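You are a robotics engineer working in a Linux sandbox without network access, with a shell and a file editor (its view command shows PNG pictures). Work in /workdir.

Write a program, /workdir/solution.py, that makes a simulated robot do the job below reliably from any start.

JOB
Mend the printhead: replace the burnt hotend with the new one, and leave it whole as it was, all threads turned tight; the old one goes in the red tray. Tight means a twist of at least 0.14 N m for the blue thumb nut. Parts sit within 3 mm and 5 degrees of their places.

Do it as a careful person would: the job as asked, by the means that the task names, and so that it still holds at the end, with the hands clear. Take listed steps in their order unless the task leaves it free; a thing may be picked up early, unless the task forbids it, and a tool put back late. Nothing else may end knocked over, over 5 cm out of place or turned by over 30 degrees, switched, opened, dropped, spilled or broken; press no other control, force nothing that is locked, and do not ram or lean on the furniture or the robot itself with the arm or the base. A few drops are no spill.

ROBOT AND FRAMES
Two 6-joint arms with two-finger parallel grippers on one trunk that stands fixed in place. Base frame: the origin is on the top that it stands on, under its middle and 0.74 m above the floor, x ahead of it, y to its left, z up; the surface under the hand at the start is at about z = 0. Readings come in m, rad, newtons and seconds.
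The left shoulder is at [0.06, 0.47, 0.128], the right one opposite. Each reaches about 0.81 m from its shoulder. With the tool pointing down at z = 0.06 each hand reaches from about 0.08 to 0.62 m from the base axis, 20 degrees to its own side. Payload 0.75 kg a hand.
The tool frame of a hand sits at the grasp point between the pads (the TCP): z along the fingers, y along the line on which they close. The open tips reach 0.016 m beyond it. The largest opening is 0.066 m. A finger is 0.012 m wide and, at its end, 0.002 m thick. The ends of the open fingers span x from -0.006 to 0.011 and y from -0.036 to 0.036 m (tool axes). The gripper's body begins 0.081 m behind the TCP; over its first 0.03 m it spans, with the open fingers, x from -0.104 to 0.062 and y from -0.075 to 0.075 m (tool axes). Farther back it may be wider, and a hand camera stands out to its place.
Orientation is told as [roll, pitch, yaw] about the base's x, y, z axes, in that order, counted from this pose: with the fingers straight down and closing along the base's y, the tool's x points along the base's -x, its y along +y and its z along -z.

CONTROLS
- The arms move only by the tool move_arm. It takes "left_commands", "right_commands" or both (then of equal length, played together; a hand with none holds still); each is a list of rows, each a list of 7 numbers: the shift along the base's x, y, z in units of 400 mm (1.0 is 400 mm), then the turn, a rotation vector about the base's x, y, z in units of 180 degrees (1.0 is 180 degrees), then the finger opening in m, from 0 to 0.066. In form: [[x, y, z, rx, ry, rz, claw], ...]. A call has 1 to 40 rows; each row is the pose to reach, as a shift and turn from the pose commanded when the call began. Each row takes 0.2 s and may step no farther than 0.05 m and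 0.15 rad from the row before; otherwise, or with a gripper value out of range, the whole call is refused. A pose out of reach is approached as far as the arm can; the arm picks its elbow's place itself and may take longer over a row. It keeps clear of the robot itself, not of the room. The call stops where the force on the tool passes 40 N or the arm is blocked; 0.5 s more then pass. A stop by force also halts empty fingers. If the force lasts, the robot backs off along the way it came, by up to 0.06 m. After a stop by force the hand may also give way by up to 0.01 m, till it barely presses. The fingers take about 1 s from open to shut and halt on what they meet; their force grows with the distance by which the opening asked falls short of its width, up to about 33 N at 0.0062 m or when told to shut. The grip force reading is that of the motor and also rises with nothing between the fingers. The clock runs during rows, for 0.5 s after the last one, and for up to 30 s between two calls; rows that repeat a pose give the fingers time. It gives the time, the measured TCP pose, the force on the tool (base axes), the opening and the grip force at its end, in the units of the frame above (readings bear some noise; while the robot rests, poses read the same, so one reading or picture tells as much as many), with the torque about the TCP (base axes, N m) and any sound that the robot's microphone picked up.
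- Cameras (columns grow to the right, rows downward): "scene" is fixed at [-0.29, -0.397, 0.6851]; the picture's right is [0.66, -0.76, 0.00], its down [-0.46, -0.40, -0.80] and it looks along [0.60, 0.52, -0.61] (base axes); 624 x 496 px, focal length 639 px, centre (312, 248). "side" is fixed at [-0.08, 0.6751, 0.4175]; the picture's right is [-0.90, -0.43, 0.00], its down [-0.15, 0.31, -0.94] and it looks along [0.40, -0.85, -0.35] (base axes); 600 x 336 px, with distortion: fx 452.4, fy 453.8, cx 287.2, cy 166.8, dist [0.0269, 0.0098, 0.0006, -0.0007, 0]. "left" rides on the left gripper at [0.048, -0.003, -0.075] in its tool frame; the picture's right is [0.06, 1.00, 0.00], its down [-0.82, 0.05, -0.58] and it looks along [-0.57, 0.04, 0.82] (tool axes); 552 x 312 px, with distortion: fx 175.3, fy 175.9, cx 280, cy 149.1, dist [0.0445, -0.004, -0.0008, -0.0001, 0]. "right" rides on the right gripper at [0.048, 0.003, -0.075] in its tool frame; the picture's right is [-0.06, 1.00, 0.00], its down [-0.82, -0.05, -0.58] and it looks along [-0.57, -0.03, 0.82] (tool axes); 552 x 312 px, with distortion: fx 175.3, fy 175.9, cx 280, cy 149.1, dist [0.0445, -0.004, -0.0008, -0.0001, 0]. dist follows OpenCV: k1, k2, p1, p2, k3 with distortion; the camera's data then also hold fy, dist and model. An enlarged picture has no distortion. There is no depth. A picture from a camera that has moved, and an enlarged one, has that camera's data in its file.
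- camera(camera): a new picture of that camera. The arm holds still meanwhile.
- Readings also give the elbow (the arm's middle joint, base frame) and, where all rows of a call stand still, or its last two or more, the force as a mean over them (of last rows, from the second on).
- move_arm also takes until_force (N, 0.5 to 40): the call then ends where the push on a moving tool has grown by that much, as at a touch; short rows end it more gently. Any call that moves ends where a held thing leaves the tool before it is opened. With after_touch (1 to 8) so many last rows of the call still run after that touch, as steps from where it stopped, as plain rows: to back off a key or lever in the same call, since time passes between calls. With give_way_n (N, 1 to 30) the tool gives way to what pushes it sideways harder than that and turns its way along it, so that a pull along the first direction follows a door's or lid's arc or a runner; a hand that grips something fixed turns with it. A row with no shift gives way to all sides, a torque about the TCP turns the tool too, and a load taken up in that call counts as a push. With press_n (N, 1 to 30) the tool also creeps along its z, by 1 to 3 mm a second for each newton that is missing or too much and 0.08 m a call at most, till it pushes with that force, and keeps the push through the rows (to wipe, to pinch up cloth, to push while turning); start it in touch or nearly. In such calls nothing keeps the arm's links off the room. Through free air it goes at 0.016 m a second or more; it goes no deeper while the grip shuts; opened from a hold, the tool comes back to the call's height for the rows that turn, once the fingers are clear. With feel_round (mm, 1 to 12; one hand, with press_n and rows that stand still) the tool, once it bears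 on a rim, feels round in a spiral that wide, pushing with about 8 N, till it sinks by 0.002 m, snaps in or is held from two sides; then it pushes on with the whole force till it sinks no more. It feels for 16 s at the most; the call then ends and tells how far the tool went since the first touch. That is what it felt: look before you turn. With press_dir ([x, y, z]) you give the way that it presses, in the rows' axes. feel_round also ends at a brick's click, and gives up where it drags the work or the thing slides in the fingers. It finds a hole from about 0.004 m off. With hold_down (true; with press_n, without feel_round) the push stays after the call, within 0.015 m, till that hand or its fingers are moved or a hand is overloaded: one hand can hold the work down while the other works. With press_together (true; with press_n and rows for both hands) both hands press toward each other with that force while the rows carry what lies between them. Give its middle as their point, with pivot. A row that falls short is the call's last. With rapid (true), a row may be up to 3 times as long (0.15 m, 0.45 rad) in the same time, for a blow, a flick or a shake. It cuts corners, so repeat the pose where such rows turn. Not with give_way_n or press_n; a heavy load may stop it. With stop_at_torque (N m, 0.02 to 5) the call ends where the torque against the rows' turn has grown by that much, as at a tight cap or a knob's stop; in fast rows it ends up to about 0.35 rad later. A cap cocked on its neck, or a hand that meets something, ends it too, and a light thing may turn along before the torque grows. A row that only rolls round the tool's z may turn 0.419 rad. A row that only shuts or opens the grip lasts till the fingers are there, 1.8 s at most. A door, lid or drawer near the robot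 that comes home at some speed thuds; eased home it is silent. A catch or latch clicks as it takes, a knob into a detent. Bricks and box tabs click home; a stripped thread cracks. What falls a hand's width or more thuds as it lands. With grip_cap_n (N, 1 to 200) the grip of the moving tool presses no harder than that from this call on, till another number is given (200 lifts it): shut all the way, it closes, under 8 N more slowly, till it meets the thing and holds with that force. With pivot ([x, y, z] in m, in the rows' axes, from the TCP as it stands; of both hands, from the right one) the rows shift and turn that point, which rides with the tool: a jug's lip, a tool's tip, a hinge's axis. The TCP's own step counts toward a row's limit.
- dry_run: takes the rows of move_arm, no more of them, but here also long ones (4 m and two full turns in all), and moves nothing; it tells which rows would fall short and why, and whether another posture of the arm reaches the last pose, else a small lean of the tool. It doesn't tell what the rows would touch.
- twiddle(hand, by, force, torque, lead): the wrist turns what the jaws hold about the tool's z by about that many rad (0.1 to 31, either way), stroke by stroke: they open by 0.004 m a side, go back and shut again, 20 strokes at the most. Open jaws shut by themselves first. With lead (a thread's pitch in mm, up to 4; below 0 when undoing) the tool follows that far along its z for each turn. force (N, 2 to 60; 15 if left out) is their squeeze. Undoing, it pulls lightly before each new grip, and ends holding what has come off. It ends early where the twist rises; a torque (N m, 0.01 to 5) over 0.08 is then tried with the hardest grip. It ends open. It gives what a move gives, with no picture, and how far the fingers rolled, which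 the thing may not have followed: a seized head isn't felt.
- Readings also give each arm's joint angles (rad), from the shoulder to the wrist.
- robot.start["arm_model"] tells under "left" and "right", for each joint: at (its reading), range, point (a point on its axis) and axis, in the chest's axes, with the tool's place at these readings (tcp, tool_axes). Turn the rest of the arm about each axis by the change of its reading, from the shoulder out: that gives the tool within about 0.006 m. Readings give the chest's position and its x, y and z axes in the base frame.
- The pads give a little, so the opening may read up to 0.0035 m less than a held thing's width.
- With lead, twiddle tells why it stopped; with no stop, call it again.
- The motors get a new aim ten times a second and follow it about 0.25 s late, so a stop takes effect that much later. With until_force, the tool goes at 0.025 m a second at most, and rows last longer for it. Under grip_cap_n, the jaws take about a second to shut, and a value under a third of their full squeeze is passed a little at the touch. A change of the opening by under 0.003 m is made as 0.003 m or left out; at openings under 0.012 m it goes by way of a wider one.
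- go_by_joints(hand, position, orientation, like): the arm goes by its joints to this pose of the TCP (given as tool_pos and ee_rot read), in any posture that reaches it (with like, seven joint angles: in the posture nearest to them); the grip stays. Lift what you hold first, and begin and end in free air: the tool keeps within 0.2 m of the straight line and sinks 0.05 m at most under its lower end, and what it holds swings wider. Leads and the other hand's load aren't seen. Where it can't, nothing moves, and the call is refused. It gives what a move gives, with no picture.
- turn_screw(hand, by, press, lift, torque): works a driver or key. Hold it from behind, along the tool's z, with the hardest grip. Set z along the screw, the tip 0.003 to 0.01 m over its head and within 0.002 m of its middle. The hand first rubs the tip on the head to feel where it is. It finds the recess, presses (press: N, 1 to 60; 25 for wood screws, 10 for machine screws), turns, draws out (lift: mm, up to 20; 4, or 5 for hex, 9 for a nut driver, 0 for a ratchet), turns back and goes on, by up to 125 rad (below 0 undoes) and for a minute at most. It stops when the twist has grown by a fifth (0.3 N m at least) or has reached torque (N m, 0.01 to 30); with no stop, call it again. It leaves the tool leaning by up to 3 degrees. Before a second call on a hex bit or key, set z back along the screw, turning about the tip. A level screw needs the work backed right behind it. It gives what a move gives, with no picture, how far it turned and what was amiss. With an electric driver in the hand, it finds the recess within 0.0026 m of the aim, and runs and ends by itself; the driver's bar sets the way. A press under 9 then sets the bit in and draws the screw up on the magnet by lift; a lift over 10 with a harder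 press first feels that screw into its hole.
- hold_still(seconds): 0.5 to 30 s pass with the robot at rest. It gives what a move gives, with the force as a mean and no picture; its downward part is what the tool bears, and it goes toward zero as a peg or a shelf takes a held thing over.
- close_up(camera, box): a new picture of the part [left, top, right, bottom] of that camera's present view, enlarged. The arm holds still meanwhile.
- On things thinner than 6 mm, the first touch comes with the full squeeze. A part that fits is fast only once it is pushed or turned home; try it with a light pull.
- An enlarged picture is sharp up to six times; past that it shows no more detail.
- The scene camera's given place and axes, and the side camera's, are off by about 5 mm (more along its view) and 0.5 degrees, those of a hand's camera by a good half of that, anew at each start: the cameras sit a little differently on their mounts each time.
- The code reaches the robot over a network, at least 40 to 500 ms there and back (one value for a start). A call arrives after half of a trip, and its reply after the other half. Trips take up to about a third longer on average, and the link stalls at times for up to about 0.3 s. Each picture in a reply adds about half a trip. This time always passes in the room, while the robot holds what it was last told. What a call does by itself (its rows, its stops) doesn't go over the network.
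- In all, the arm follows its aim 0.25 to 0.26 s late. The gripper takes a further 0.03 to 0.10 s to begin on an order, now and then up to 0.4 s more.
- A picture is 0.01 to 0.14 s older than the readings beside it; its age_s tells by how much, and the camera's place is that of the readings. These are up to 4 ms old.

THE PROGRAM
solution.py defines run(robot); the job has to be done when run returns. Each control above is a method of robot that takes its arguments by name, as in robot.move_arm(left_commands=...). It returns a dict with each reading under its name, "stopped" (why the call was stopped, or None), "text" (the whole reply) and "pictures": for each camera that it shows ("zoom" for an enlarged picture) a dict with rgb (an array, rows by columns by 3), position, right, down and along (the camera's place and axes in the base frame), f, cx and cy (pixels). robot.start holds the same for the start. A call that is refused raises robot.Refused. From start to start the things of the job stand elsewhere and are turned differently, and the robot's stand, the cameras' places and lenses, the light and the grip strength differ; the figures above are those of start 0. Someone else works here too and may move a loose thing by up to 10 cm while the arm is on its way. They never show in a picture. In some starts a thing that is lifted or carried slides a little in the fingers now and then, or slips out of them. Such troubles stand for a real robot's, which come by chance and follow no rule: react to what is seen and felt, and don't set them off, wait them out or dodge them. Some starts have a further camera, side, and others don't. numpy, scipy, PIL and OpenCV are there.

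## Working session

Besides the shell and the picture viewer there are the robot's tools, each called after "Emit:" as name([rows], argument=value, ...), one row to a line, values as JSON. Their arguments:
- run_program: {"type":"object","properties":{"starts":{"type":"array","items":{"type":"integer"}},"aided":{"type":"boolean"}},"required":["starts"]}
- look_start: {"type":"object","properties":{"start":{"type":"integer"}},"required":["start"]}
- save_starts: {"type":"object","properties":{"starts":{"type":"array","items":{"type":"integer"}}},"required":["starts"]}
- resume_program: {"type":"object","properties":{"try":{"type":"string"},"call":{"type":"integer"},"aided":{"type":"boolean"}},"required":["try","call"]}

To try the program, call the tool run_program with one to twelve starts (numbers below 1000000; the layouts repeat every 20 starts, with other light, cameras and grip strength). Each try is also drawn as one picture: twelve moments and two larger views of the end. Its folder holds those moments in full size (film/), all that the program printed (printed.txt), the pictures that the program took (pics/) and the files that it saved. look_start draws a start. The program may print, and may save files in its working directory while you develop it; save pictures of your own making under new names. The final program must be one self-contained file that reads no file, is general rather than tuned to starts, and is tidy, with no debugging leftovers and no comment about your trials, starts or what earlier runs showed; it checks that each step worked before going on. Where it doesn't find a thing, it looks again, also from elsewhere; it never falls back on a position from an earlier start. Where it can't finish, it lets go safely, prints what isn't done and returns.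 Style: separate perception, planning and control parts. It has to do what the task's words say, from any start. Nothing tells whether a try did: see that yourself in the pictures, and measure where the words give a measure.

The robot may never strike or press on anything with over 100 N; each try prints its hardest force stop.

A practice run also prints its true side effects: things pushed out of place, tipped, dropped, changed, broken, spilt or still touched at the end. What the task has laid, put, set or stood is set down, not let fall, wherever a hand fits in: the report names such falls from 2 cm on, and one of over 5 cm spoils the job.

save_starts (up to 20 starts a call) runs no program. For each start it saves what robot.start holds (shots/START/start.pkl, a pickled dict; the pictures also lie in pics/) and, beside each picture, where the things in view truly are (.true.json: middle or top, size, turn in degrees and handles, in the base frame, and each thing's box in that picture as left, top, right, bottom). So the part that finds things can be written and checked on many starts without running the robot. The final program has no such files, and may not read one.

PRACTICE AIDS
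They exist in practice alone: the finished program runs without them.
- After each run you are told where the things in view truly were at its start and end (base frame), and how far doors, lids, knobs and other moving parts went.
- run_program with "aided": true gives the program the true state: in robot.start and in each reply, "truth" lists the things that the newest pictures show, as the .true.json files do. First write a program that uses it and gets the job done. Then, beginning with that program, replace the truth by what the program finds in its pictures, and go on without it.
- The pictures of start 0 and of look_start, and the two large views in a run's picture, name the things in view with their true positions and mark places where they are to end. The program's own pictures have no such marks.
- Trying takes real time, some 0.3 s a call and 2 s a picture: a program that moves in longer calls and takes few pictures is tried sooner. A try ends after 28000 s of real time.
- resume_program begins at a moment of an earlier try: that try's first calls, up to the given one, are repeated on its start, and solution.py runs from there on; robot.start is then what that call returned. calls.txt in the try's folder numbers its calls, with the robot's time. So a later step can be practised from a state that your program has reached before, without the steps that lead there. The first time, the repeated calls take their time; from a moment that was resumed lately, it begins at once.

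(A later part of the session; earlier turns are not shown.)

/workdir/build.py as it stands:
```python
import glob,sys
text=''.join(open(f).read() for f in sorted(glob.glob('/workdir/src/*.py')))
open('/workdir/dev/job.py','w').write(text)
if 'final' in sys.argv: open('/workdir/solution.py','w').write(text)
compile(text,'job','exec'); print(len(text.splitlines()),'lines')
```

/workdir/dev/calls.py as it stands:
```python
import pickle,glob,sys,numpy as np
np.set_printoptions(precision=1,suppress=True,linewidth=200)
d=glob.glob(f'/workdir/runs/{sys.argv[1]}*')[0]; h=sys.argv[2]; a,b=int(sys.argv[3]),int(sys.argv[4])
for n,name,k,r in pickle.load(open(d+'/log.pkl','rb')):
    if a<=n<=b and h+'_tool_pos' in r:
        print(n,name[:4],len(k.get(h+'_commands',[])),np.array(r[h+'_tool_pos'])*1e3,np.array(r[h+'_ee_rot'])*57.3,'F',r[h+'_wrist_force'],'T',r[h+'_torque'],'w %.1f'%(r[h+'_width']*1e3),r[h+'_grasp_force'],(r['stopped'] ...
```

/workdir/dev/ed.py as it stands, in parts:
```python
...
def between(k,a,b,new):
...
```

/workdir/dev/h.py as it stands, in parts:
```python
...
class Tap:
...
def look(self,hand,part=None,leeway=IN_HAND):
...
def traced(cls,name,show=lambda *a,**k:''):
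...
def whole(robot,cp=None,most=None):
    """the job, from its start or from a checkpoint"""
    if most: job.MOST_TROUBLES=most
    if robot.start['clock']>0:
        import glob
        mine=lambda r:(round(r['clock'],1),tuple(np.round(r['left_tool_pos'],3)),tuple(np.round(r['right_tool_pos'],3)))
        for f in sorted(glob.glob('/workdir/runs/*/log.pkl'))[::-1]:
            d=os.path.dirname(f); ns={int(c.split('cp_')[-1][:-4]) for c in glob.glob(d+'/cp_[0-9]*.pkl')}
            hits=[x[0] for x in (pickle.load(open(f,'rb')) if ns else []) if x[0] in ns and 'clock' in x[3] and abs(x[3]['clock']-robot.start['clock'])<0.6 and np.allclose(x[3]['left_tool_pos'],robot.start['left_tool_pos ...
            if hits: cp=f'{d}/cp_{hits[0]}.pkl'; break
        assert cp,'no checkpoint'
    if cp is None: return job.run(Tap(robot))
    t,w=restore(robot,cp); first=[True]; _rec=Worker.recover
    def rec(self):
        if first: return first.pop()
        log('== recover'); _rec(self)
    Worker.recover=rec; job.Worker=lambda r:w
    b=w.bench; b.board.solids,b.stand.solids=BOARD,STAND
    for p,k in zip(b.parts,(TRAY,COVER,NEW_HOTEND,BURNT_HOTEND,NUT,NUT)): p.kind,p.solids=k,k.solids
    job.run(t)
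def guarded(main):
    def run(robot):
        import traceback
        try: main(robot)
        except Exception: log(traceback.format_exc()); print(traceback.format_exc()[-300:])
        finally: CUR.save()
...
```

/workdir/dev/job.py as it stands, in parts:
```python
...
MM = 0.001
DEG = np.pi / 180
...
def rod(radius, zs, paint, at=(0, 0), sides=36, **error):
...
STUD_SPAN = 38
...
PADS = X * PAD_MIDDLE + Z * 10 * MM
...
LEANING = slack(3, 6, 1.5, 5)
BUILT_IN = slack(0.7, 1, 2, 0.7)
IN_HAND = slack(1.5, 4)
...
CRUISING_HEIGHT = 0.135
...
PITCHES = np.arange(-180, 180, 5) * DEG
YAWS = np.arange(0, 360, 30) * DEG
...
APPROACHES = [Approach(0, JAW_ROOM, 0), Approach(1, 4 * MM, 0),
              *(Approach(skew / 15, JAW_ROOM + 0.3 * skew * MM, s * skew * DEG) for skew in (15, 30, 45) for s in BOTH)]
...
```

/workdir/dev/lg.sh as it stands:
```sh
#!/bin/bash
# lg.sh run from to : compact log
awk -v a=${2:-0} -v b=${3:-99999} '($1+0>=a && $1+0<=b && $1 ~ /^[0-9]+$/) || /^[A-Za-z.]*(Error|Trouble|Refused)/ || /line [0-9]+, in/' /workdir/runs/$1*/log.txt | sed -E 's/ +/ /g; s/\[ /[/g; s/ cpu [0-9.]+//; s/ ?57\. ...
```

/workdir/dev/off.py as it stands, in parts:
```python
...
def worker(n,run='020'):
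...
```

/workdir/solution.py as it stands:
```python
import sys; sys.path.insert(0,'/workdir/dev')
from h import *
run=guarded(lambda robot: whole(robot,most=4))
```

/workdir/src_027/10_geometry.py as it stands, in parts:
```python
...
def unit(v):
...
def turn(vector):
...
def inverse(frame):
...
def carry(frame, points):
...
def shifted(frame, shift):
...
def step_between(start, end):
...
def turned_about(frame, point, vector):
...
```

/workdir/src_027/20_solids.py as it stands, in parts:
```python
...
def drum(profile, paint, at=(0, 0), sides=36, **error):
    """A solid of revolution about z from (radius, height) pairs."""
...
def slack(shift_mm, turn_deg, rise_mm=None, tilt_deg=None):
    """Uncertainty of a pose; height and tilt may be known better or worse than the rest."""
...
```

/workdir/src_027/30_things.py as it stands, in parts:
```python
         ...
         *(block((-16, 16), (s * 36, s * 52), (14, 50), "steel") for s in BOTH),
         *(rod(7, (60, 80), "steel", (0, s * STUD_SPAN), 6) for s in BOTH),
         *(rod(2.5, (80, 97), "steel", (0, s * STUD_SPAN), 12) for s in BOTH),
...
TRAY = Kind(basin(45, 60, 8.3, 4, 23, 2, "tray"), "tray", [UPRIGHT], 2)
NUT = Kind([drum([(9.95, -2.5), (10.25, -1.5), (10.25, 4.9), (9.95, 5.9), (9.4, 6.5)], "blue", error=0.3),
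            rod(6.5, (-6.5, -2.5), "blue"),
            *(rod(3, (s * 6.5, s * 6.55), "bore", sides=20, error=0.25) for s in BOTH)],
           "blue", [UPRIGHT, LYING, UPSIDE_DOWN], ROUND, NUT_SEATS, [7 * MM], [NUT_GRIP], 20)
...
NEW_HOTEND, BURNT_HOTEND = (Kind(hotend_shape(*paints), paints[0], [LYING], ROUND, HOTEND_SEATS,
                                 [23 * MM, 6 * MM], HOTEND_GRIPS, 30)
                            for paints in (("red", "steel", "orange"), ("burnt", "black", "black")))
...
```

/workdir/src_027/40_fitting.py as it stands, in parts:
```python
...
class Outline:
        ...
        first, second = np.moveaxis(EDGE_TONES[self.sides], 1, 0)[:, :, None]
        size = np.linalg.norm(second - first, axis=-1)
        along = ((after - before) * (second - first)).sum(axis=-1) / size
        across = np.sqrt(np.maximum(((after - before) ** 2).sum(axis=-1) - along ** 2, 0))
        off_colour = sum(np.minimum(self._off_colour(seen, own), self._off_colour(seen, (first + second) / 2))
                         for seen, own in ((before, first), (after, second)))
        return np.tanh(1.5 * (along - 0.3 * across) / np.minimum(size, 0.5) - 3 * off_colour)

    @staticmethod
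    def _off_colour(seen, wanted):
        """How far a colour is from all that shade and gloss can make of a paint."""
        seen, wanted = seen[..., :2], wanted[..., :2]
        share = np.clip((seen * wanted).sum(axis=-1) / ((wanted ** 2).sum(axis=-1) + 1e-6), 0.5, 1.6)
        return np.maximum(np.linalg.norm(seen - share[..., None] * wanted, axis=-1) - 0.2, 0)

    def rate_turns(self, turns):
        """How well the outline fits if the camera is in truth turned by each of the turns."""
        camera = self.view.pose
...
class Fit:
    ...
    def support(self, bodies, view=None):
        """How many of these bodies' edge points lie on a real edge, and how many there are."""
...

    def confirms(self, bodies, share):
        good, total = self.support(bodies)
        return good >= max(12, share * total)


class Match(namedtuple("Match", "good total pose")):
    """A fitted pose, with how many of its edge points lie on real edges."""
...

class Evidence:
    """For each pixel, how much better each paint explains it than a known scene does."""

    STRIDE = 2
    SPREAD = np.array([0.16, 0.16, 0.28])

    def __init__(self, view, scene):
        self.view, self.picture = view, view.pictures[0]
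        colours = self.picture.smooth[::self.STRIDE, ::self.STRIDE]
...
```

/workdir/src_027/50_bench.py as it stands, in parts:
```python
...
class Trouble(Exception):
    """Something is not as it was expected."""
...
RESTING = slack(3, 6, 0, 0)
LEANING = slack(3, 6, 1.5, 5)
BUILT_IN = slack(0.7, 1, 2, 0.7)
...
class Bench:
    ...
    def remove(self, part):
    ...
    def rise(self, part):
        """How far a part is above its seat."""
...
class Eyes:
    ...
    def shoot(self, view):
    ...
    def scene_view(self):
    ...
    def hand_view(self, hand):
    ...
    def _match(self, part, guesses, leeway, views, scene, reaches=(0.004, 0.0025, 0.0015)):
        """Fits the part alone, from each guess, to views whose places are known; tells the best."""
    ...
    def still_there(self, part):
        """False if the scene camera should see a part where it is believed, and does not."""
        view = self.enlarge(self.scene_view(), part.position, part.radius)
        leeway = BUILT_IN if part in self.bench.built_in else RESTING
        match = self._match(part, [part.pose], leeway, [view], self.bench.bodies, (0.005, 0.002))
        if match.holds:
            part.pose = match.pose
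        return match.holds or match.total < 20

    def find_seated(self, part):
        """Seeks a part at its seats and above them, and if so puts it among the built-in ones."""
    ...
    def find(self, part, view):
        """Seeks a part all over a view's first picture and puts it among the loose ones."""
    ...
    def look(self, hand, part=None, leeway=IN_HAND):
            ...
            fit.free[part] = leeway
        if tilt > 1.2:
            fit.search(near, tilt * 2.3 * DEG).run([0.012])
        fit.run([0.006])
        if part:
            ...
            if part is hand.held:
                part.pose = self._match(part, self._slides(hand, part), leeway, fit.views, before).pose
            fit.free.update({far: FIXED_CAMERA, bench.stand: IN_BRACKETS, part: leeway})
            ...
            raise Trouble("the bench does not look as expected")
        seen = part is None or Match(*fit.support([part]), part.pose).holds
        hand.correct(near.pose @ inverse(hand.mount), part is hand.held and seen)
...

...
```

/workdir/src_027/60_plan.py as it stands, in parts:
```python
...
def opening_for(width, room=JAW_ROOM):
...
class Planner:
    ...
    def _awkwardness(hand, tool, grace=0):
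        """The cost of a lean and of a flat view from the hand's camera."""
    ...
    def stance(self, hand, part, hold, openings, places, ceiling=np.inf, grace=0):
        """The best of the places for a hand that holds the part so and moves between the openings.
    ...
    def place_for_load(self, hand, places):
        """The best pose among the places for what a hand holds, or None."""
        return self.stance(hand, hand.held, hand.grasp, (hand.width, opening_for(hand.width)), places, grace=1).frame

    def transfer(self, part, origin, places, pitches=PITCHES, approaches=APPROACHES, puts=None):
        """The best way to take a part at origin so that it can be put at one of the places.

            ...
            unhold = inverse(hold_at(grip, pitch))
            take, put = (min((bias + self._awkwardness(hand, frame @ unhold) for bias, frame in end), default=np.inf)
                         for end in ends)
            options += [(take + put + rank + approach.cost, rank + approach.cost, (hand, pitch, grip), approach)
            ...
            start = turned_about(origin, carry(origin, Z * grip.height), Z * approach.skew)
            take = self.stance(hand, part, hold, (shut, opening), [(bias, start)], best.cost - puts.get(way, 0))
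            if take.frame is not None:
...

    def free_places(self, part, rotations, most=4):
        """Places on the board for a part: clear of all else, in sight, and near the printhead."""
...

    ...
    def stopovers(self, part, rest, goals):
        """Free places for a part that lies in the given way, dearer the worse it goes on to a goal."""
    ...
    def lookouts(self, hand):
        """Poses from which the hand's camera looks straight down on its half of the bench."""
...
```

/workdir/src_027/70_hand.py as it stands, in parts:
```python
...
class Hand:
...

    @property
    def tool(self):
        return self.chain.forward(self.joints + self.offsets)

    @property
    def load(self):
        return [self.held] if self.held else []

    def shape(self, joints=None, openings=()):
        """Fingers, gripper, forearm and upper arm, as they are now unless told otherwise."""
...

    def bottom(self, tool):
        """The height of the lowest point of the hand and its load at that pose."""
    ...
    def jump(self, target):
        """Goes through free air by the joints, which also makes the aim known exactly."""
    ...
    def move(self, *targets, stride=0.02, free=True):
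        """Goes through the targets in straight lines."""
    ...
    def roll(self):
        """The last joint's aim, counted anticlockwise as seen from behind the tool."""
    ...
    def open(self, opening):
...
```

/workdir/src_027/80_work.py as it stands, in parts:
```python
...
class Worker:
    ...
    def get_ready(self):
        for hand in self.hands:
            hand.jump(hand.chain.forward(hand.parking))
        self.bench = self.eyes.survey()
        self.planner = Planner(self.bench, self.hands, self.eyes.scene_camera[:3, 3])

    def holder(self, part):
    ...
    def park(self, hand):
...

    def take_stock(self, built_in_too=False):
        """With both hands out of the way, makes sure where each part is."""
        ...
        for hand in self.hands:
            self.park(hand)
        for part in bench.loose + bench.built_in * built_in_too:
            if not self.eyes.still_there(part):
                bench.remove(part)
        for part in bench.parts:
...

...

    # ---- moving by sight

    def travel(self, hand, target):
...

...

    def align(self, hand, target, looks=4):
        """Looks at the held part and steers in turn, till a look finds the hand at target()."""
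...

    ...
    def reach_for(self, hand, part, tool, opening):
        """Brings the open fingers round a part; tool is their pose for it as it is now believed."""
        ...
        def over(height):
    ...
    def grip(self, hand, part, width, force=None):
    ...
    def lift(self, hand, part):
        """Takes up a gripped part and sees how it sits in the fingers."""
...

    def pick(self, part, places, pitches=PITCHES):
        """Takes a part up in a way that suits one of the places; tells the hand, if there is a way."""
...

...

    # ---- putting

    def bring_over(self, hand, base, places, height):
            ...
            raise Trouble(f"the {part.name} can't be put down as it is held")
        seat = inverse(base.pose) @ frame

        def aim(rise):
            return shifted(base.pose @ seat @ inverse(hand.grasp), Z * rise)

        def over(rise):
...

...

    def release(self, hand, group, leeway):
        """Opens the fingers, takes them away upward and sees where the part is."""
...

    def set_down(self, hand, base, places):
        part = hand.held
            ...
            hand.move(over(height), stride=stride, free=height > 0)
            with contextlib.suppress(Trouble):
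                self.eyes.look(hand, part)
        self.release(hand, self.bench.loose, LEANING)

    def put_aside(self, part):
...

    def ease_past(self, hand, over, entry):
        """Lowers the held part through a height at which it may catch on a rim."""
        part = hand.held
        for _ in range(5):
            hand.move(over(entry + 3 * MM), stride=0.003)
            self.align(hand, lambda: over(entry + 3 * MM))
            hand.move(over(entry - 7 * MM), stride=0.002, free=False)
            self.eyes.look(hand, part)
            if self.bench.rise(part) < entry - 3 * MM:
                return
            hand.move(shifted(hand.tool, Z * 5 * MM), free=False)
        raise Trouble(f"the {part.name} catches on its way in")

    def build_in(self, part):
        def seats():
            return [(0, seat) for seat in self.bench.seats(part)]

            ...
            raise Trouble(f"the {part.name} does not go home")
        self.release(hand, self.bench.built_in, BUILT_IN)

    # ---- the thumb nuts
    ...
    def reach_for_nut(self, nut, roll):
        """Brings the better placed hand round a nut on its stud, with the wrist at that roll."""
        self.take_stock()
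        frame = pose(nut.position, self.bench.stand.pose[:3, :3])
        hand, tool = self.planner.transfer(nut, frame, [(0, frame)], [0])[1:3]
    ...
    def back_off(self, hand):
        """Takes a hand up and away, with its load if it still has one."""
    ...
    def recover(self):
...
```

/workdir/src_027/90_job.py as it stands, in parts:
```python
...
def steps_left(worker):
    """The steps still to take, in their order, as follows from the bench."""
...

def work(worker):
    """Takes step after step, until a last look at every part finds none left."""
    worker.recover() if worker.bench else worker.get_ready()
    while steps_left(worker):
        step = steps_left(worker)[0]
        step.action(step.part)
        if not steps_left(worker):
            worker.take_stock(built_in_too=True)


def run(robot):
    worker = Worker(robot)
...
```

```bash
cd /workdir; python3 - <<'EOF'
import sys; sys.path.insert(0,'dev'); from ed import *
sub('30','drum([(9.95, -2.5), (10.25, -1.5), (10.25, 4.9), (9.95, 5.9), (9.4, 6.5)], "blue", error=0.3)','drum([(9.95, -2.6), (10.25, -1.6), (10.25, 5.7), (9.7, 6.5)], "blue", error=0.3)')
sub('30','rod(3, (s * 6.5, s * 6.55), "bore", sides=20, error=0.25)','rod(3, (s * 6.5, s * 6.55), "bore", sides=20, error=1)')
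sub('30','rod(7, (60, 80), "steel", (0, s * STUD_SPAN), 6)','rod(6.5, (60, 80), "steel", (0, s * STUD_SPAN), 6, error=0.4)')
between('40','''    @property
    def merit(self):''','class Evidence','''    @property
    def merit(self):
        return self.good - 0.45 * self.total

    def holds(self, share=0.45):
        return self.good >= max(12, share * self.total)


''')
sub('40','''    def confirms(self, bodies, share):
        good, total = self.support(bodies)
        return good >= max(12, share * total)
''','''    def confirms(self, bodies, share=0.45):
        return Match(*self.support(bodies), None).holds(share)
''')
sub('50','''        if match.holds:
            part.pose = match.pose
        return match.holds or match.total < 20''','''        if match.holds():
            part.pose = match.pose
        return match.holds() or match.total < 20''')
sub('50','''            if match.holds:
                part.pose = match.pose
                self.bench.built_in''','''            if match.holds(0.68):
                part.pose = match.pose
                self.bench.built_in''')
sub('50','''            if match.holds:
                part.pose = match.pose
                self.bench.loose''','''            if match.holds(0.5):
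                part.pose = match.pose
                self.bench.loose''')
sub('50','part.pose = self._match(part, self._slides(hand, part), leeway, fit.views, before).pose','part.pose = self._find_in_fingers(hand, fit.views, before)')
sub('50','Match(*fit.support([part]), part.pose).holds','fit.confirms([part])')
between('50','''    @staticmethod
    def _slides''',None,'''    def _find_in_fingers(self, hand, views, scene):
        """The pose of a held part, which may have slid down between the pads or swung round them."""
        part, closing, pads = hand.held, hand.tool[:3, 1], carry(hand.tool, PADS)
        slides = [unit(closing * closing[2] - Z) * depth * MM for depth in (0, 5, 10)]
        best = self._match(part, [shifted(part.pose, slide) for slide in slides], IN_HAND, views, scene)
        if not best.holds(0.55):
            guesses = [shifted(turned_about(part.pose, pads, closing * angle), slide)
                       for angle in np.arange(-90, 91, 15) * DEG for slide in slides]
            best = self._match(part, [best.pose, *guesses], slack(4, 10), views, scene, (0.007, 0.004, 0.0025, 0.0015))
        return best.pose
''')
sub('50','LEANING = slack(3, 6, 1.5, 5)','LEANING = slack(3, 6, 1.5, 2.5)')
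# planner: grace only as a last resort
sub('60','''        return self.stance(hand, hand.held, hand.grasp, (hand.width, opening_for(hand.width)), places, grace=1).frame
''','''        openings = hand.width, opening_for(hand.width)
        frames = (self.stance(hand, hand.held, hand.grasp, openings, places, grace=grace).frame for grace in (0, 1))
        return next((frame for frame in frames if frame is not None), None)
''')
sub('60','approaches=APPROACHES, puts=None):','approaches=APPROACHES, puts=None, grace=0):')
sub('60','take, put = (min((bias + self._awkwardness(hand, frame @ unhold) for bias, frame in end), default=np.inf)\n                         for end in ends)',
 'take, put = (min((bias + self._awkwardness(hand, frame @ unhold, grace) for bias, frame in end),\n                             default=np.inf) for end in ends)')
sub('60','[(bias, start)], best.cost - puts.get(way, 0))','[(bias, start)], best.cost - puts.get(way, 0), grace)')
sub('60','def free_places(self, part, rotations, most=4):','def free_places(self, part, rotations, most=8):')
# worker
between('80','    def take_stock(self','    # ---- moving by sight','''    def withdraw(self, hand):
        """Parks an empty hand; one with a load only rises over all things."""
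        if not hand.held:
            return self.park(hand)
        hand.move(shifted(hand.tool, Z * max(CRUISING_HEIGHT - hand.bottom(hand.tool), 0)), stride=0.008, free=False)
        if not hand.aim_known:
            hand.jump(hand.tool)

    def take_stock(self, built_in_too=False):
        """With both hands out of the way, makes sure where each part is."""
        bench = self.bench
        for hand in self.hands:
            self.withdraw(hand)
        for part in bench.loose + bench.built_in * built_in_too:
            if not self.eyes.still_there(part):
                bench.remove(part)
        for part in bench.parts:
            if part not in bench.bodies and not self.holder(part):
                self.seek(part)

    def seek(self, part):
        """Looks for a lost part with the scene camera, then from above with each hand's."""
        if part.kind.seats and self.eyes.find_seated(part):
            return
        for hand in self.hands:
            if self.eyes.find(part, self.eyes.shoot(self.eyes.scene_view())):
                return
            self.park(hand)
        for hand in self.hands:
            for lookout in self.planner.lookouts(hand) if not hand.held else ():
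                self.travel(hand, lookout)
                self.eyes.look(hand)
                if self.eyes.find(part, self.eyes.shoot(self.eyes.hand_view(hand))):
                    return self.park(hand)
        raise Trouble(f"the {part.name} is not in sight")

''')
sub('80','''        for hand in self.hands:
            if self.eyes.find(part, self.eyes.shoot(self.eyes.scene_view())):
                return
            self.park(hand)
''','''        for _ in range(2):
            if self.eyes.find(part, self.eyes.shoot(self.eyes.scene_view())):
                return
            for hand in self.hands:
                self.park(hand)
''')
between('80','    def pick(self','    # ---- putting','''    def pick(self, part, places, pitches=PITCHES, grace=0):
        """Takes a part up in a way that suits one of the places; tells the hand, if there is a way."""
        plan = self.planner.transfer(part, part.pose, places, pitches, grace=grace)
        if plan.hand:
            self.reach_for(plan.hand, part, plan.tool, plan.opening)
            self.grip(plan.hand, part, plan.width)
            self.lift(plan.hand, part)
        return plan.hand

    def fetch(self, part, places, pitches=PITCHES):
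        """Gets a part into a hand so that it can go to one of places(); lays it anew if need be."""
        for _ in range(5):
            hand = self.holder(part) or self.pick(part, places(), pitches)
            if hand and self.planner.place_for_load(hand, places()) is not None:
                return hand
            self.lay_anew(part, places())
            self.take_stock()
        raise Trouble(f"the {part.name} can't be taken in a way that suits")

    def lay_anew(self, part, goals):
        """Puts a part on the board in the handiest way that can be reached from how it is now."""
        for rest in part.kind.rests:
            places = self.planner.stopovers(part, rest, goals)
            hand = self.holder(part) or self.pick(part, places) or self.pick(part, places, grace=1)
            if hand and self.planner.place_for_load(hand, places) is not None:
                return self.set_down(hand, self.bench.board, places)
        raise Trouble(f"neither hand can move the {part.name}")

''')
sub('80','''        seat = inverse(base.pose) @ frame

        def aim(rise):
''','''        seat, grasp = inverse(base.pose) @ frame, hand.grasp

        def aim(rise):
            if np.any(np.abs(step_between(grasp, hand.grasp)) > slack(5, 10)):
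                raise Trouble(f"the {part.name} slid in the fingers")
''')
between('80','    def release(self','    def set_down','''    def release(self, hand, group):
        """Opens the fingers and takes them away upward."""
        group.append(hand.held)
        hand.open(opening_for(hand.width))
        hand.move(shifted(hand.tool, Z * 0.035), stride=0.008)

''')
sub('80','''        self.release(hand, self.bench.loose, LEANING)
''','''        self.release(hand, self.bench.loose)
        with contextlib.suppress(Trouble):
            self.eyes.look(hand, part, LEANING)
''')
sub('80','''        self.release(hand, self.bench.built_in, BUILT_IN)
''','''        self.release(hand, self.bench.built_in)
        self.eyes.look(hand, part, BUILT_IN)
''')
between('80','    def ease_past(self','    def build_in','''    def ease_past(self, hand, over, entry):
        """Lowers the held part past a rim; if it catches, circles it on the rim under a light push."""
        part = hand.held
        for _ in range(3):
            hand.move(over(entry + 3 * MM), stride=0.003, free=False)
            self.align(hand, lambda: over(entry + 3 * MM))
            for radius in np.array([0, 1.2, 2, 3]) * MM:
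                pushed = over(entry - 5 * MM)
                circle = [shifted(pushed, turn(Z * angle) @ X * radius) for angle in YAWS[::2].tolist() * 2 if radius]
                hand.move(*circle, pushed, stride=0.004 if radius else 0.002, free=False)
                self.eyes.look(hand, part)
                if self.bench.rise(part) < entry - 2.5 * MM:
                    return
        raise Trouble(f"the {part.name} catches on its way in")

''')
sub('80','''with the wrist at that roll."""
        self.take_stock()
''','''with the wrist at that roll."""
''')
sub('80','def align(self, hand, target, looks=4):','def align(self, hand, target, looks=3):')
sub('80','''        self.park(hand)
        if hand.held:
            self.eyes.look(hand, hand.held)
''','''        self.withdraw(hand)
        if hand.held:
            self.eyes.look(hand, hand.held)
''')
sub('80','''            with contextlib.suppress(Trouble):
                self.back_off(hand)
''','''            with contextlib.suppress(Trouble):
                self.back_off(hand)
''')
between('90','def work(worker):','def run(robot)','''def work(worker):
    """Takes step after step, until a last look at every part finds none left."""
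    while True:
        worker.take_stock(built_in_too=not steps_left(worker))
        steps = steps_left(worker)
        if not steps:
            return
        steps[0].action(steps[0].part)


''')
sub('90','''            work(worker)
''','''            if worker.bench:
                worker.recover()
            else:
                worker.get_ready()
            work(worker)
''')
sub('30','[23 * MM, 6 * MM]','[23 * MM, 5.3 * MM]')
sub('dev/h.py',"    if cp is None: return job.run(Tap(robot))","    if cp is None: traced(Worker,'recover'); return job.run(Tap(robot))")
EOF
python3 build.py; cd dev; python3 replay.py ../runs/027_start11/looks/038[59].pkl ../runs/027_start6/looks/0319.pkl ../runs/027_start2/looks/0290.pkl; sed -i 's/^test(.now.*/test("now",NUT.solids)/; /^test(.flat/d' t23.py; python3 t23.py; cd ..; dev/lg.sh 027_start6 428 446 | cut -c1-120; python3 dev/calls.py 027_start6 left 424 447 | cut -c1-120
```

```text
1865 lines
027_start11/0385 (298, 308) corr 2.1 | new hotend [(52, 52), (91, 92)] [1.4 17.5 122.2] z[-0.6 -33.2 46.7] T[1 18 122] y8 t38 4.3s 
027_start11/0389 (58, 65) corr 12.0 | new hotend [(96, 96), (5, 40)] [-21.8 -476.3 224. ] z[-26. -1.7 51. ] T[-24 -468 211] y102 t17 3.4s 
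027_start6/0319 (353, 395) corr 5.7 | burnt hotend [(22, 77), (5, 14)] [-0.6 -0.4 67.3] z[-0. 0. 57.3] T[-19 -209 15] y-120 t90 1.2s the burnt hotend is not where it was expected
027_start2/0290 (39, 47) corr 1.6 | burnt hotend [(51, 78), (45, 104)] [-16.4 -204.3 19.4] z[57.3 -0.3 0. ] T[-15 -204 19] y-34 t90 0.7s 
19
now tilt mean [-0.6  0. ] sd [0.9 0.6] sup 0.95
 428 513 l (367/403) corr 0.6 | new hotend [(66/69)/(51/51)] at [-1.2 0.2 87.5] z[-0.3 -0.2] T[-1 1 87] y-97 t0 tool [-6
 433 516 l (394/426) corr 1.2 | new hotend [(60/72)/(52/52)] at [0.8 -1.4 89.4] z[-0.1 0.8] T[1 -1 89] y-97 t1 tool [-5.
 441 522 l (394/426) corr 1.2 | new hotend [(65/70)/(52/52)] at [1.3 -0.3 88.1] z[-0.5 0.3] T[1 0 88] y-97 t0 tool [-5.9
 446 525 l (371/405) corr 1.7 | new hotend [(63/68)/(50/50)] at [-1.3 0.3 87.4] z[0.4 -0.1] T[-1 1 87] y-97 t1 tool [-5.
425 move 4 [284.3  29.1 119.2] [ 4.3 50.4 96.7] F [0.2, -0.7, 1.1] T [-0.01, 0.08, -0.1] w 20.5 33.5  
429 move 2 [284.4  29.9 118.6] [ 4.6 50.2 97.2] F [-0.8, -0.1, 0.0] T [0.04, -0.04, 0.06] w 20.5 33.0  
430 move 2 [285.8  28.7 120. ] [ 4.5 50.7 97.3] F [1.7, -2.1, -0.4] T [0.02, 0.08, -0.06] w 20.5 32.9  
434 move 2 [286.2  29.1 119.5] [ 4.4 50.5 97.5] F [-0.5, 0.3, -2.2] T [-0.03, -0.01, -0.02] w 20.5 33.0  
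435 move 2 [283.7  29.4 119.3] [ 4.9 50.4 97.4] F [-2.3, 0.8, 0.0] T [0.02, -0.02, 0.05] w 20.5 33.0  
436 move 2 [284.3  30.3 118.2] [ 4.8 50.  97.4] F [-0.1, -0.7, 0.2] T [0.02, 0.04, -0.03] w 20.5 32.8  
437 move 2 [284.3  30.3 118.2] [ 4.6 50.1 97.1] F [-0.7, 0.5, 0.6] T [0.01, 0.03, 0.02] w 20.5 33.3  
438 move 2 [285.1  29.6 119. ] [ 4.2 50.3 96.8] F [-1.0, 0.4, 0.5] T [0.03, 0.05, -0.04] w 20.5 32.6  
442 move 2 [284.6  29.4 119. ] [ 4.6 50.3 97.1] F [-2.5, 1.5, -1.5] T [0.0, -0.11, 0.05] w 20.5 32.6  
443 move 2 [284.4  29.6 118.7] [ 5.1 50.2 97.8] F [-0.6, 1.0, -0.5] T [0.0, 0.0, -0.08] w 20.5 33.4  
447 move 2 [286.5  29.2 119.4] [ 4.5 50.5 97.7] F [0.0, 0.1, 1.6] T [0.05, -0.03, -0.02] w 20.5 32.4  
```

```bash
cd /workdir; sed -i 's/most=4/most=8/' solution.py
```

```text
(no output)
```

Emit:
run_program(starts=[1,3,4,5,7,12,13,19], aided=true)

```text
start 1: the program ran to its end; ended at 1005 s after 856 calls; force stops 0; side effects: none; picture: runs/028_start1/film.png
truly, at the start (base frame, m): new hotend middle [0.272, -0.044, 0.023], turned 119.0 degrees; orange fan cover middle [0.285, 0.07, 0.087], turned -90.0 degrees; blue thumb nut middle [0.285, 0.108, 0.108], turned -90.0 degrees; blue thumb nut middle [0.285, 0.032, 0.108], turned -90.0 degrees; burnt hotend middle [0.285, 0.07, 0.074], turned -90.0 degrees; head scrap top [0.27, -0.135, 0.016], turned -90.0 degrees; printhead middle [0.285, 0.07, 0.06], turned -90.0 degrees; printhead kit board middle [0.3, 0.07, 0.019], turned -90.0 degrees; red tray middle [0.27, -0.135, 0.024], turned -90.0 degrees; leaflet middle [0.596, -0.014, 0.133], turned -87.0 degrees; blue cloth middle [0.314, 0.515, 0.023], its own corners [[0.237, 0.538, 0.001], [0.244, 0.426, 0.007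], [0.391, 0.549, 0.001], [0.298, 0.576, 0.018]], 21% lying open
truly, at the end (base frame, m): new hotend middle [0.285, 0.07, 0.074], turned 157.0 degrees; orange fan cover middle [0.285, 0.069, 0.087], turned -90.0 degrees; blue thumb nut middle [0.285, 0.032, 0.108], turned 74.0 degrees; blue thumb nut middle [0.285, 0.108, 0.108], turned 66.0 degrees; burnt hotend middle [0.275, -0.131, 0.027], turned 29.0 degrees; head scrap top [0.27, -0.135, 0.016], turned -90.0 degrees; blue cloth middle [0.314, 0.515, 0.023], its own corners [[0.237, 0.538, 0.001], [0.244, 0.426, 0.007], [0.391, 0.549, 0.001], [0.298, 0.576, 0.018]], 21% lying open; red tray middle [0.27, -0.135, 0.024], turned -90.0 degrees; printhead middle [0.285, 0.07, 0.06], turned -90.0 degrees; printhead kit board middle [0.3, 0.07, 0.019], turned -90.0 degrees
Trouble: the thumb nut slid in the fingers.
Trouble: the arm stopped: stopped in row 2 (left hand): the held thing left the tool; the commanded pose is now the measured one.
The hotend is replaced, the cover is on and both nuts are tight.

start 3: the program ran to its end; ended at 673 s after 398 calls; force stops 0; side effects: none; picture: runs/028_start3/film.png
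truly, at the start (base frame, m): new hotend middle [0.18, 0.147, 0.023], turned 121.0 degrees; orange fan cover middle [0.235, -0.03, 0.087], turned -90.0 degrees; blue thumb nut middle [0.235, 0.008, 0.108], turned -90.0 degrees; blue thumb nut middle [0.235, -0.068, 0.108], turned -90.0 degrees; burnt hotend middle [0.235, -0.03, 0.074], turned -90.0 degrees; head scrap top [0.22, -0.235, 0.016], turned -90.0 degrees; leaflet middle [0.506, 0.024, 0.133], turned -88.0 degrees; red tray middle [0.22, -0.235, 0.024], turned -90.0 degrees; printhead middle [0.235, -0.03, 0.06], turned -90.0 degrees; printhead kit board middle [0.25, -0.03, 0.019], turned -90.0 degrees; blue cloth middle [0.264, 0.415, 0.023], its own corners [[0.187, 0.438, 0.001], [0.194, 0.326, 0.007], [0.341, 0.449, 0.001], [0.248, 0.476, 0.018]], 21% lying open
truly, at the end (base frame, m): new hotend middle [0.18, 0.146, 0.023], turned 121.0 degrees; orange fan cover middle [0.289, 0.19, 0.027], turned 90.0 degrees; blue thumb nut middle [0.312, 0.082, 0.019], turned -53.0 degrees; blue thumb nut middle [0.239, -0.134, 0.019], turned -171.0 degrees; burnt hotend middle [0.221, -0.235, 0.027], turned 0.0 degrees; head scrap top [0.22, -0.235, 0.016], turned -90.0 degrees; blue cloth middle [0.264, 0.415, 0.023], its own corners [[0.187, 0.438, 0.001], [0.194, 0.326, 0.007], [0.341, 0.449, 0.001], [0.248, 0.476, 0.018]], 21% lying open; red tray middle [0.22, -0.235, 0.024], turned -90.0 degrees; printhead middle [0.235, -0.03, 0.06], turned -90.0 degrees; printhead kit board middle [0.25, -0.03, 0.019], turned -90.0 degrees
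Trouble: neither hand can move the new hotend.
Trouble: neither hand can move the new hotend.
Trouble: neither hand can move the new hotend.
Trouble: neither hand can move the new hotend.
Trouble: neither hand can move the new hotend.
Trouble: neither hand can move the new hotend.
Trouble: neither hand can move the new hotend.
Trouble: neither hand can move the new hotend.
Not done: fit the new hotend; fit the fan cover; screw a thumb nut tight; screw a thumb nut tight

start 4: the program ran to its end; ended at 545 s after 324 calls; force stops 0; side effects: none; picture: runs/028_start4/film.png
truly, at the start (base frame, m): new hotend middle [0.22, 0.076, 0.023], turned -7.0 degrees; orange fan cover middle [0.285, -0.03, 0.087], turned -90.0 degrees; blue thumb nut middle [0.285, 0.008, 0.108], turned -90.0 degrees; blue thumb nut middle [0.285, -0.068, 0.108], turned -90.0 degrees; burnt hotend middle [0.285, -0.03, 0.074], turned -90.0 degrees; head scrap top [0.27, -0.235, 0.016], turned -90.0 degrees; printhead middle [0.285, -0.03, 0.06], turned -90.0 degrees; red tray middle [0.27, -0.235, 0.024], turned -90.0 degrees; printhead kit board middle [0.3, -0.03, 0.019], turned -90.0 degrees; leaflet middle [0.574, -0.145, 0.133], turned -88.0 degrees; blue cloth middle [0.314, 0.415, 0.023], its own corners [[0.237, 0.438, 0.001], [0.244, 0.326, 0.007], [0.391, 0.449, 0.001], [0.298, 0.476, 0.018]], 21% lying open
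truly, at the end (base frame, m): new hotend middle [0.223, 0.076, 0.023], turned -7.0 degrees; orange fan cover middle [0.285, -0.03, 0.088], turned -90.0 degrees; blue thumb nut middle [0.362, 0.141, 0.019], turned 167.0 degrees; blue thumb nut middle [0.289, -0.133, 0.019], turned 163.0 degrees; burnt hotend middle [0.285, -0.03, 0.074], turned -90.0 degrees; head scrap top [0.27, -0.235, 0.016], turned -90.0 degrees; blue cloth middle [0.314, 0.415, 0.023], its own corners [[0.237, 0.438, 0.001], [0.244, 0.326, 0.007], [0.391, 0.449, 0.001], [0.298, 0.476, 0.018]], 21% lying open; red tray middle [0.27, -0.235, 0.024], turned -90.0 degrees; printhead middle [0.285, -0.03, 0.06], turned -90.0 degrees
Trouble: neither hand can move the fan cover.
Trouble: neither hand can move the fan cover.
Trouble: neither hand can move the fan cover.
Trouble: neither hand can move the fan cover.
Trouble: neither hand can move the fan cover.
Trouble: neither hand can move the fan cover.
Trouble: neither hand can move the fan cover.
Trouble: neither hand can move the fan cover.
Not done: take off the fan cover; lay the burnt hotend in the tray; fit the new hotend; screw a thumb nut tight; screw a thumb nut tight

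start 5: the program ran to its end; ended at 477 s after 296 calls; force stops 0; side effects: none; picture: runs/028_start5/film.png
truly, at the start (base frame, m): new hotend middle [0.221, 0.197, 0.023], turned -46.0 degrees; orange fan cover middle [0.235, 0.07, 0.087], turned -90.0 degrees; blue thumb nut middle [0.235, 0.108, 0.108], turned -90.0 degrees; blue thumb nut middle [0.235, 0.032, 0.108], turned -90.0 degrees; burnt hotend middle [0.235, 0.07, 0.074], turned -90.0 degrees; head scrap top [0.22, -0.135, 0.016], turned -90.0 degrees; printhead middle [0.235, 0.07, 0.06], turned -90.0 degrees; red tray middle [0.22, -0.135, 0.024], turned -90.0 degrees; printhead kit board middle [0.25, 0.07, 0.019], turned -90.0 degrees; leaflet middle [0.515, 0.052, 0.133], turned -99.0 degrees; blue cloth middle [0.264, 0.515, 0.023], its own corners [[0.187, 0.539, 0.001], [0.194, 0.426, 0.007], [0.341, 0.549, 0.001], [0.248, 0.576, 0.018]], 21% lying open
truly, at the end (base frame, m): new hotend middle [0.223, 0.194, 0.023], turned -46.0 degrees; orange fan cover middle [0.235, 0.07, 0.088], turned -90.0 degrees; blue thumb nut middle [0.324, 0.301, 0.019], turned -133.0 degrees; blue thumb nut middle [0.324, 0.06, 0.019], turned -157.0 degrees; burnt hotend middle [0.235, 0.07, 0.074], turned -90.0 degrees; head scrap top [0.22, -0.135, 0.016], turned -90.0 degrees; blue cloth middle [0.264, 0.515, 0.023], its own corners [[0.187, 0.539, 0.001], [0.194, 0.426, 0.007], [0.341, 0.549, 0.001], [0.248, 0.576, 0.018]], 21% lying open; red tray middle [0.22, -0.135, 0.024], turned -90.0 degrees; printhead middle [0.235, 0.07, 0.06], turned -90.0 degrees; printhead kit board middle [0.25, 0.07, 0.019], turned -90.0 degrees
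Trouble: neither hand can move the fan cover.
Trouble: neither hand can move the fan cover.
Trouble: neither hand can move the fan cover.
Trouble: neither hand can move the fan cover.
Trouble: neither hand can move the fan cover.
Trouble: neither hand can move the fan cover.
Trouble: neither hand can move the fan cover.
Trouble: neither hand can move the fan cover.
Not done: take off the fan cover; lay the burnt hotend in the tray; fit the new hotend; screw a thumb nut tight; screw a thumb nut tight

start 7: the program ran to its end; ended at 1034 s after 946 calls; force stops 0; side effects: none; picture: runs/028_start7/film.png
truly, at the start (base frame, m): new hotend middle [0.219, -0.046, 0.023], turned -130.0 degrees; orange fan cover middle [0.235, 0.07, 0.087], turned -90.0 degrees; blue thumb nut middle [0.235, 0.108, 0.108], turned -90.0 degrees; blue thumb nut middle [0.235, 0.032, 0.108], turned -90.0 degrees; burnt hotend middle [0.235, 0.07, 0.074], turned -90.0 degrees; head scrap top [0.22, -0.135, 0.016], turned -90.0 degrees; printhead middle [0.235, 0.07, 0.06], turned -90.0 degrees; red tray middle [0.22, -0.135, 0.024], turned -90.0 degrees; printhead kit board middle [0.25, 0.07, 0.019], turned -90.0 degrees; leaflet middle [0.528, 0.123, 0.133], turned -82.0 degrees; blue cloth middle [0.264, 0.515, 0.023], its own corners [[0.187, 0.538, 0.001], [0.194, 0.426, 0.007], [0.341, 0.549, 0.001], [0.248, 0.576, 0.018]], 21% lying open
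truly, at the end (base frame, m): new hotend middle [0.235, 0.07, 0.074], turned 169.0 degrees; orange fan cover middle [0.235, 0.07, 0.087], turned -90.0 degrees; blue thumb nut middle [0.235, 0.031, 0.108], turned 98.0 degrees; blue thumb nut middle [0.235, 0.107, 0.108], turned 102.0 degrees; burnt hotend middle [0.226, -0.131, 0.027], turned 29.0 degrees; head scrap top [0.22, -0.135, 0.016], turned -90.0 degrees; blue cloth middle [0.264, 0.515, 0.023], its own corners [[0.187, 0.538, 0.001], [0.194, 0.426, 0.007], [0.341, 0.549, 0.001], [0.248, 0.576, 0.018]], 21% lying open; red tray middle [0.22, -0.135, 0.024], turned -90.0 degrees; printhead middle [0.235, 0.069, 0.06], turned -90.0 degrees; printhead kit board middle [0.25, 0.07, 0.019], turned -90.0 degrees
Trouble: the burnt hotend is not in sight.
The hotend is replaced, the cover is on and both nuts are tight.

start 12: the program ran to its end; ended at 1087 s after 847 calls; force stops 0; side effects: none; picture: runs/028_start12/film.png
truly, at the start (base frame, m): new hotend middle [0.148, 0.193, 0.011], turned 84.0 degrees; orange fan cover middle [0.285, 0.02, 0.087], turned -90.0 degrees; blue thumb nut middle [0.285, 0.058, 0.108], turned -90.0 degrees; blue thumb nut middle [0.285, -0.018, 0.108], turned -90.0 degrees; burnt hotend middle [0.285, 0.02, 0.074], turned -90.0 degrees; head scrap top [0.27, -0.185, 0.016], turned -90.0 degrees; printhead middle [0.285, 0.02, 0.06], turned -90.0 degrees; printhead kit board middle [0.3, 0.02, 0.019], turned -90.0 degrees; red tray middle [0.27, -0.185, 0.024], turned -90.0 degrees; leaflet middle [0.603, -0.045, 0.133], turned -88.0 degrees; blue cloth middle [0.314, 0.465, 0.023], its own corners [[0.237, 0.488, 0.001], [0.244, 0.376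, 0.007], [0.391, 0.499, 0.001], [0.298, 0.526, 0.018]], 21% lying open
truly, at the end (base frame, m): new hotend middle [0.285, 0.02, 0.074], turned -114.0 degrees; orange fan cover middle [0.34, 0.181, 0.027], turned -90.0 degrees; blue thumb nut middle [0.29, 0.131, 0.019], turned 44.0 degrees; blue thumb nut middle [0.243, -0.084, 0.019], turned -62.0 degrees; burnt hotend middle [0.27, -0.182, 0.027], turned 0.0 degrees; head scrap top [0.27, -0.185, 0.016], turned -90.0 degrees; blue cloth middle [0.314, 0.465, 0.023], its own corners [[0.237, 0.488, 0.001], [0.244, 0.376, 0.007], [0.391, 0.499, 0.001], [0.298, 0.526, 0.018]], 21% lying open; red tray middle [0.27, -0.185, 0.024], turned -90.0 degrees; printhead middle [0.285, 0.02, 0.06], turned -90.0 degrees
Trouble: the burnt hotend is not in sight.
Trouble: neither hand can move the burnt hotend.
Trouble: neither hand can move the burnt hotend.
Trouble: neither hand can move the burnt hotend.
Trouble: neither hand can move the burnt hotend.
Trouble: neither hand can move the burnt hotend.
Trouble: neither hand can move the burnt hotend.
Trouble: neither hand can move the burnt hotend.
Not done: lay the burnt hotend in the tray; fit the fan cover; screw a thumb nut tight; screw a thumb nut tight

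start 13: the program ran to its end; ended at 943 s after 638 calls; force stops 0; side effects: none; picture: runs/028_start13/film.png
truly, at the start (base frame, m): new hotend middle [0.028, 0.231, 0.011], turned -10.0 degrees; orange fan cover middle [0.235, 0.02, 0.087], turned -90.0 degrees; blue thumb nut middle [0.235, 0.058, 0.108], turned -90.0 degrees; blue thumb nut middle [0.235, -0.018, 0.108], turned -90.0 degrees; burnt hotend middle [0.235, 0.02, 0.074], turned -90.0 degrees; head scrap top [0.22, -0.185, 0.016], turned -90.0 degrees; printhead middle [0.235, 0.02, 0.06], turned -90.0 degrees; leaflet middle [0.53, 0.011, 0.133], turned -95.0 degrees; red tray middle [0.22, -0.185, 0.024], turned -90.0 degrees; printhead kit board middle [0.25, 0.02, 0.019], turned -90.0 degrees; blue cloth middle [0.264, 0.465, 0.023], its own corners [[0.187, 0.489, 0.001], [0.194, 0.376, 0.007], [0.341, 0.499, 0.001], [0.248, 0.526, 0.018]], 21% lying open
truly, at the end (base frame, m): new hotend middle [0.028, 0.231, 0.011], turned -10.0 degrees; orange fan cover middle [0.289, 0.169, 0.027], turned 90.0 degrees; blue thumb nut middle [0.227, 0.131, 0.019], turned 63.0 degrees; blue thumb nut middle [0.239, -0.083, 0.019], turned -71.0 degrees; burnt hotend middle [0.22, -0.179, 0.027], turned 90.0 degrees; head scrap top [0.22, -0.185, 0.016], turned -90.0 degrees; blue cloth middle [0.264, 0.465, 0.023], its own corners [[0.187, 0.489, 0.001], [0.194, 0.376, 0.007], [0.341, 0.499, 0.001], [0.248, 0.526, 0.018]], 21% lying open; red tray middle [0.22, -0.185, 0.024], turned -90.0 degrees; printhead middle [0.235, 0.02, 0.06], turned -90.0 degrees; printhead kit board middle [0.25, 0.02, 0.019], turned -90.0 degrees
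Trouble: neither hand can move the burnt hotend.
Trouble: the arm stopped: out of reach.
Trouble: neither hand can move the burnt hotend.
Trouble: neither hand can move the burnt hotend.
Trouble: neither hand can move the burnt hotend.
Trouble: neither hand can move the burnt hotend.
Trouble: neither hand can move the burnt hotend.
Trouble: neither hand can move the burnt hotend.
Not done: lay the burnt hotend in the tray; fit the new hotend; fit the fan cover; screw a thumb nut tight; screw a thumb nut tight

start 19: the program ran to its end; ended at 1028 s after 902 calls; force stops 0; side effects: none; picture: runs/028_start19/film.png
truly, at the start (base frame, m): new hotend middle [0.104, 0.117, 0.011], turned 36.0 degrees; orange fan cover middle [0.235, 0.07, 0.087], turned -90.0 degrees; blue thumb nut middle [0.235, 0.108, 0.108], turned -90.0 degrees; blue thumb nut middle [0.235, 0.032, 0.108], turned -90.0 degrees; burnt hotend middle [0.235, 0.07, 0.074], turned -90.0 degrees; head scrap top [0.22, -0.135, 0.016], turned -90.0 degrees; printhead middle [0.235, 0.07, 0.06], turned -90.0 degrees; red tray middle [0.22, -0.135, 0.024], turned -90.0 degrees; printhead kit board middle [0.25, 0.07, 0.019], turned -90.0 degrees; leaflet middle [0.541, -0.027, 0.133], turned -91.0 degrees; blue cloth middle [0.264, 0.515, 0.023], its own corners [[0.187, 0.538, 0.001], [0.194, 0.426, 0.007], [0.341, 0.549, 0.001], [0.248, 0.576, 0.018]], 21% lying open
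truly, at the end (base frame, m): new hotend middle [0.235, 0.069, 0.074], turned 35.0 degrees; orange fan cover middle [0.235, 0.069, 0.087], turned -90.0 degrees; blue thumb nut middle [0.235, 0.031, 0.108], turned 142.0 degrees; blue thumb nut middle [0.235, 0.107, 0.108], turned -135.0 degrees; burnt hotend middle [0.223, -0.134, 0.027], turned 1.0 degrees; head scrap top [0.22, -0.135, 0.016], turned -90.0 degrees; blue cloth middle [0.264, 0.515, 0.023], its own corners [[0.187, 0.538, 0.001], [0.194, 0.426, 0.007], [0.341, 0.549, 0.001], [0.248, 0.576, 0.018]], 21% lying open; red tray middle [0.22, -0.135, 0.024], turned -90.0 degrees; printhead middle [0.235, 0.069, 0.06], turned -90.0 degrees; printhead kit board middle [0.25, 0.07, 0.019], turned -90.0 degrees
Trouble: the thumb nut is not where it was expected.
Trouble: the arm stopped: stopped in row 4 (left hand): the held thing left the tool; the commanded pose is now the measured one.
The hotend is replaced, the cover is on and both nuts are tight.
```

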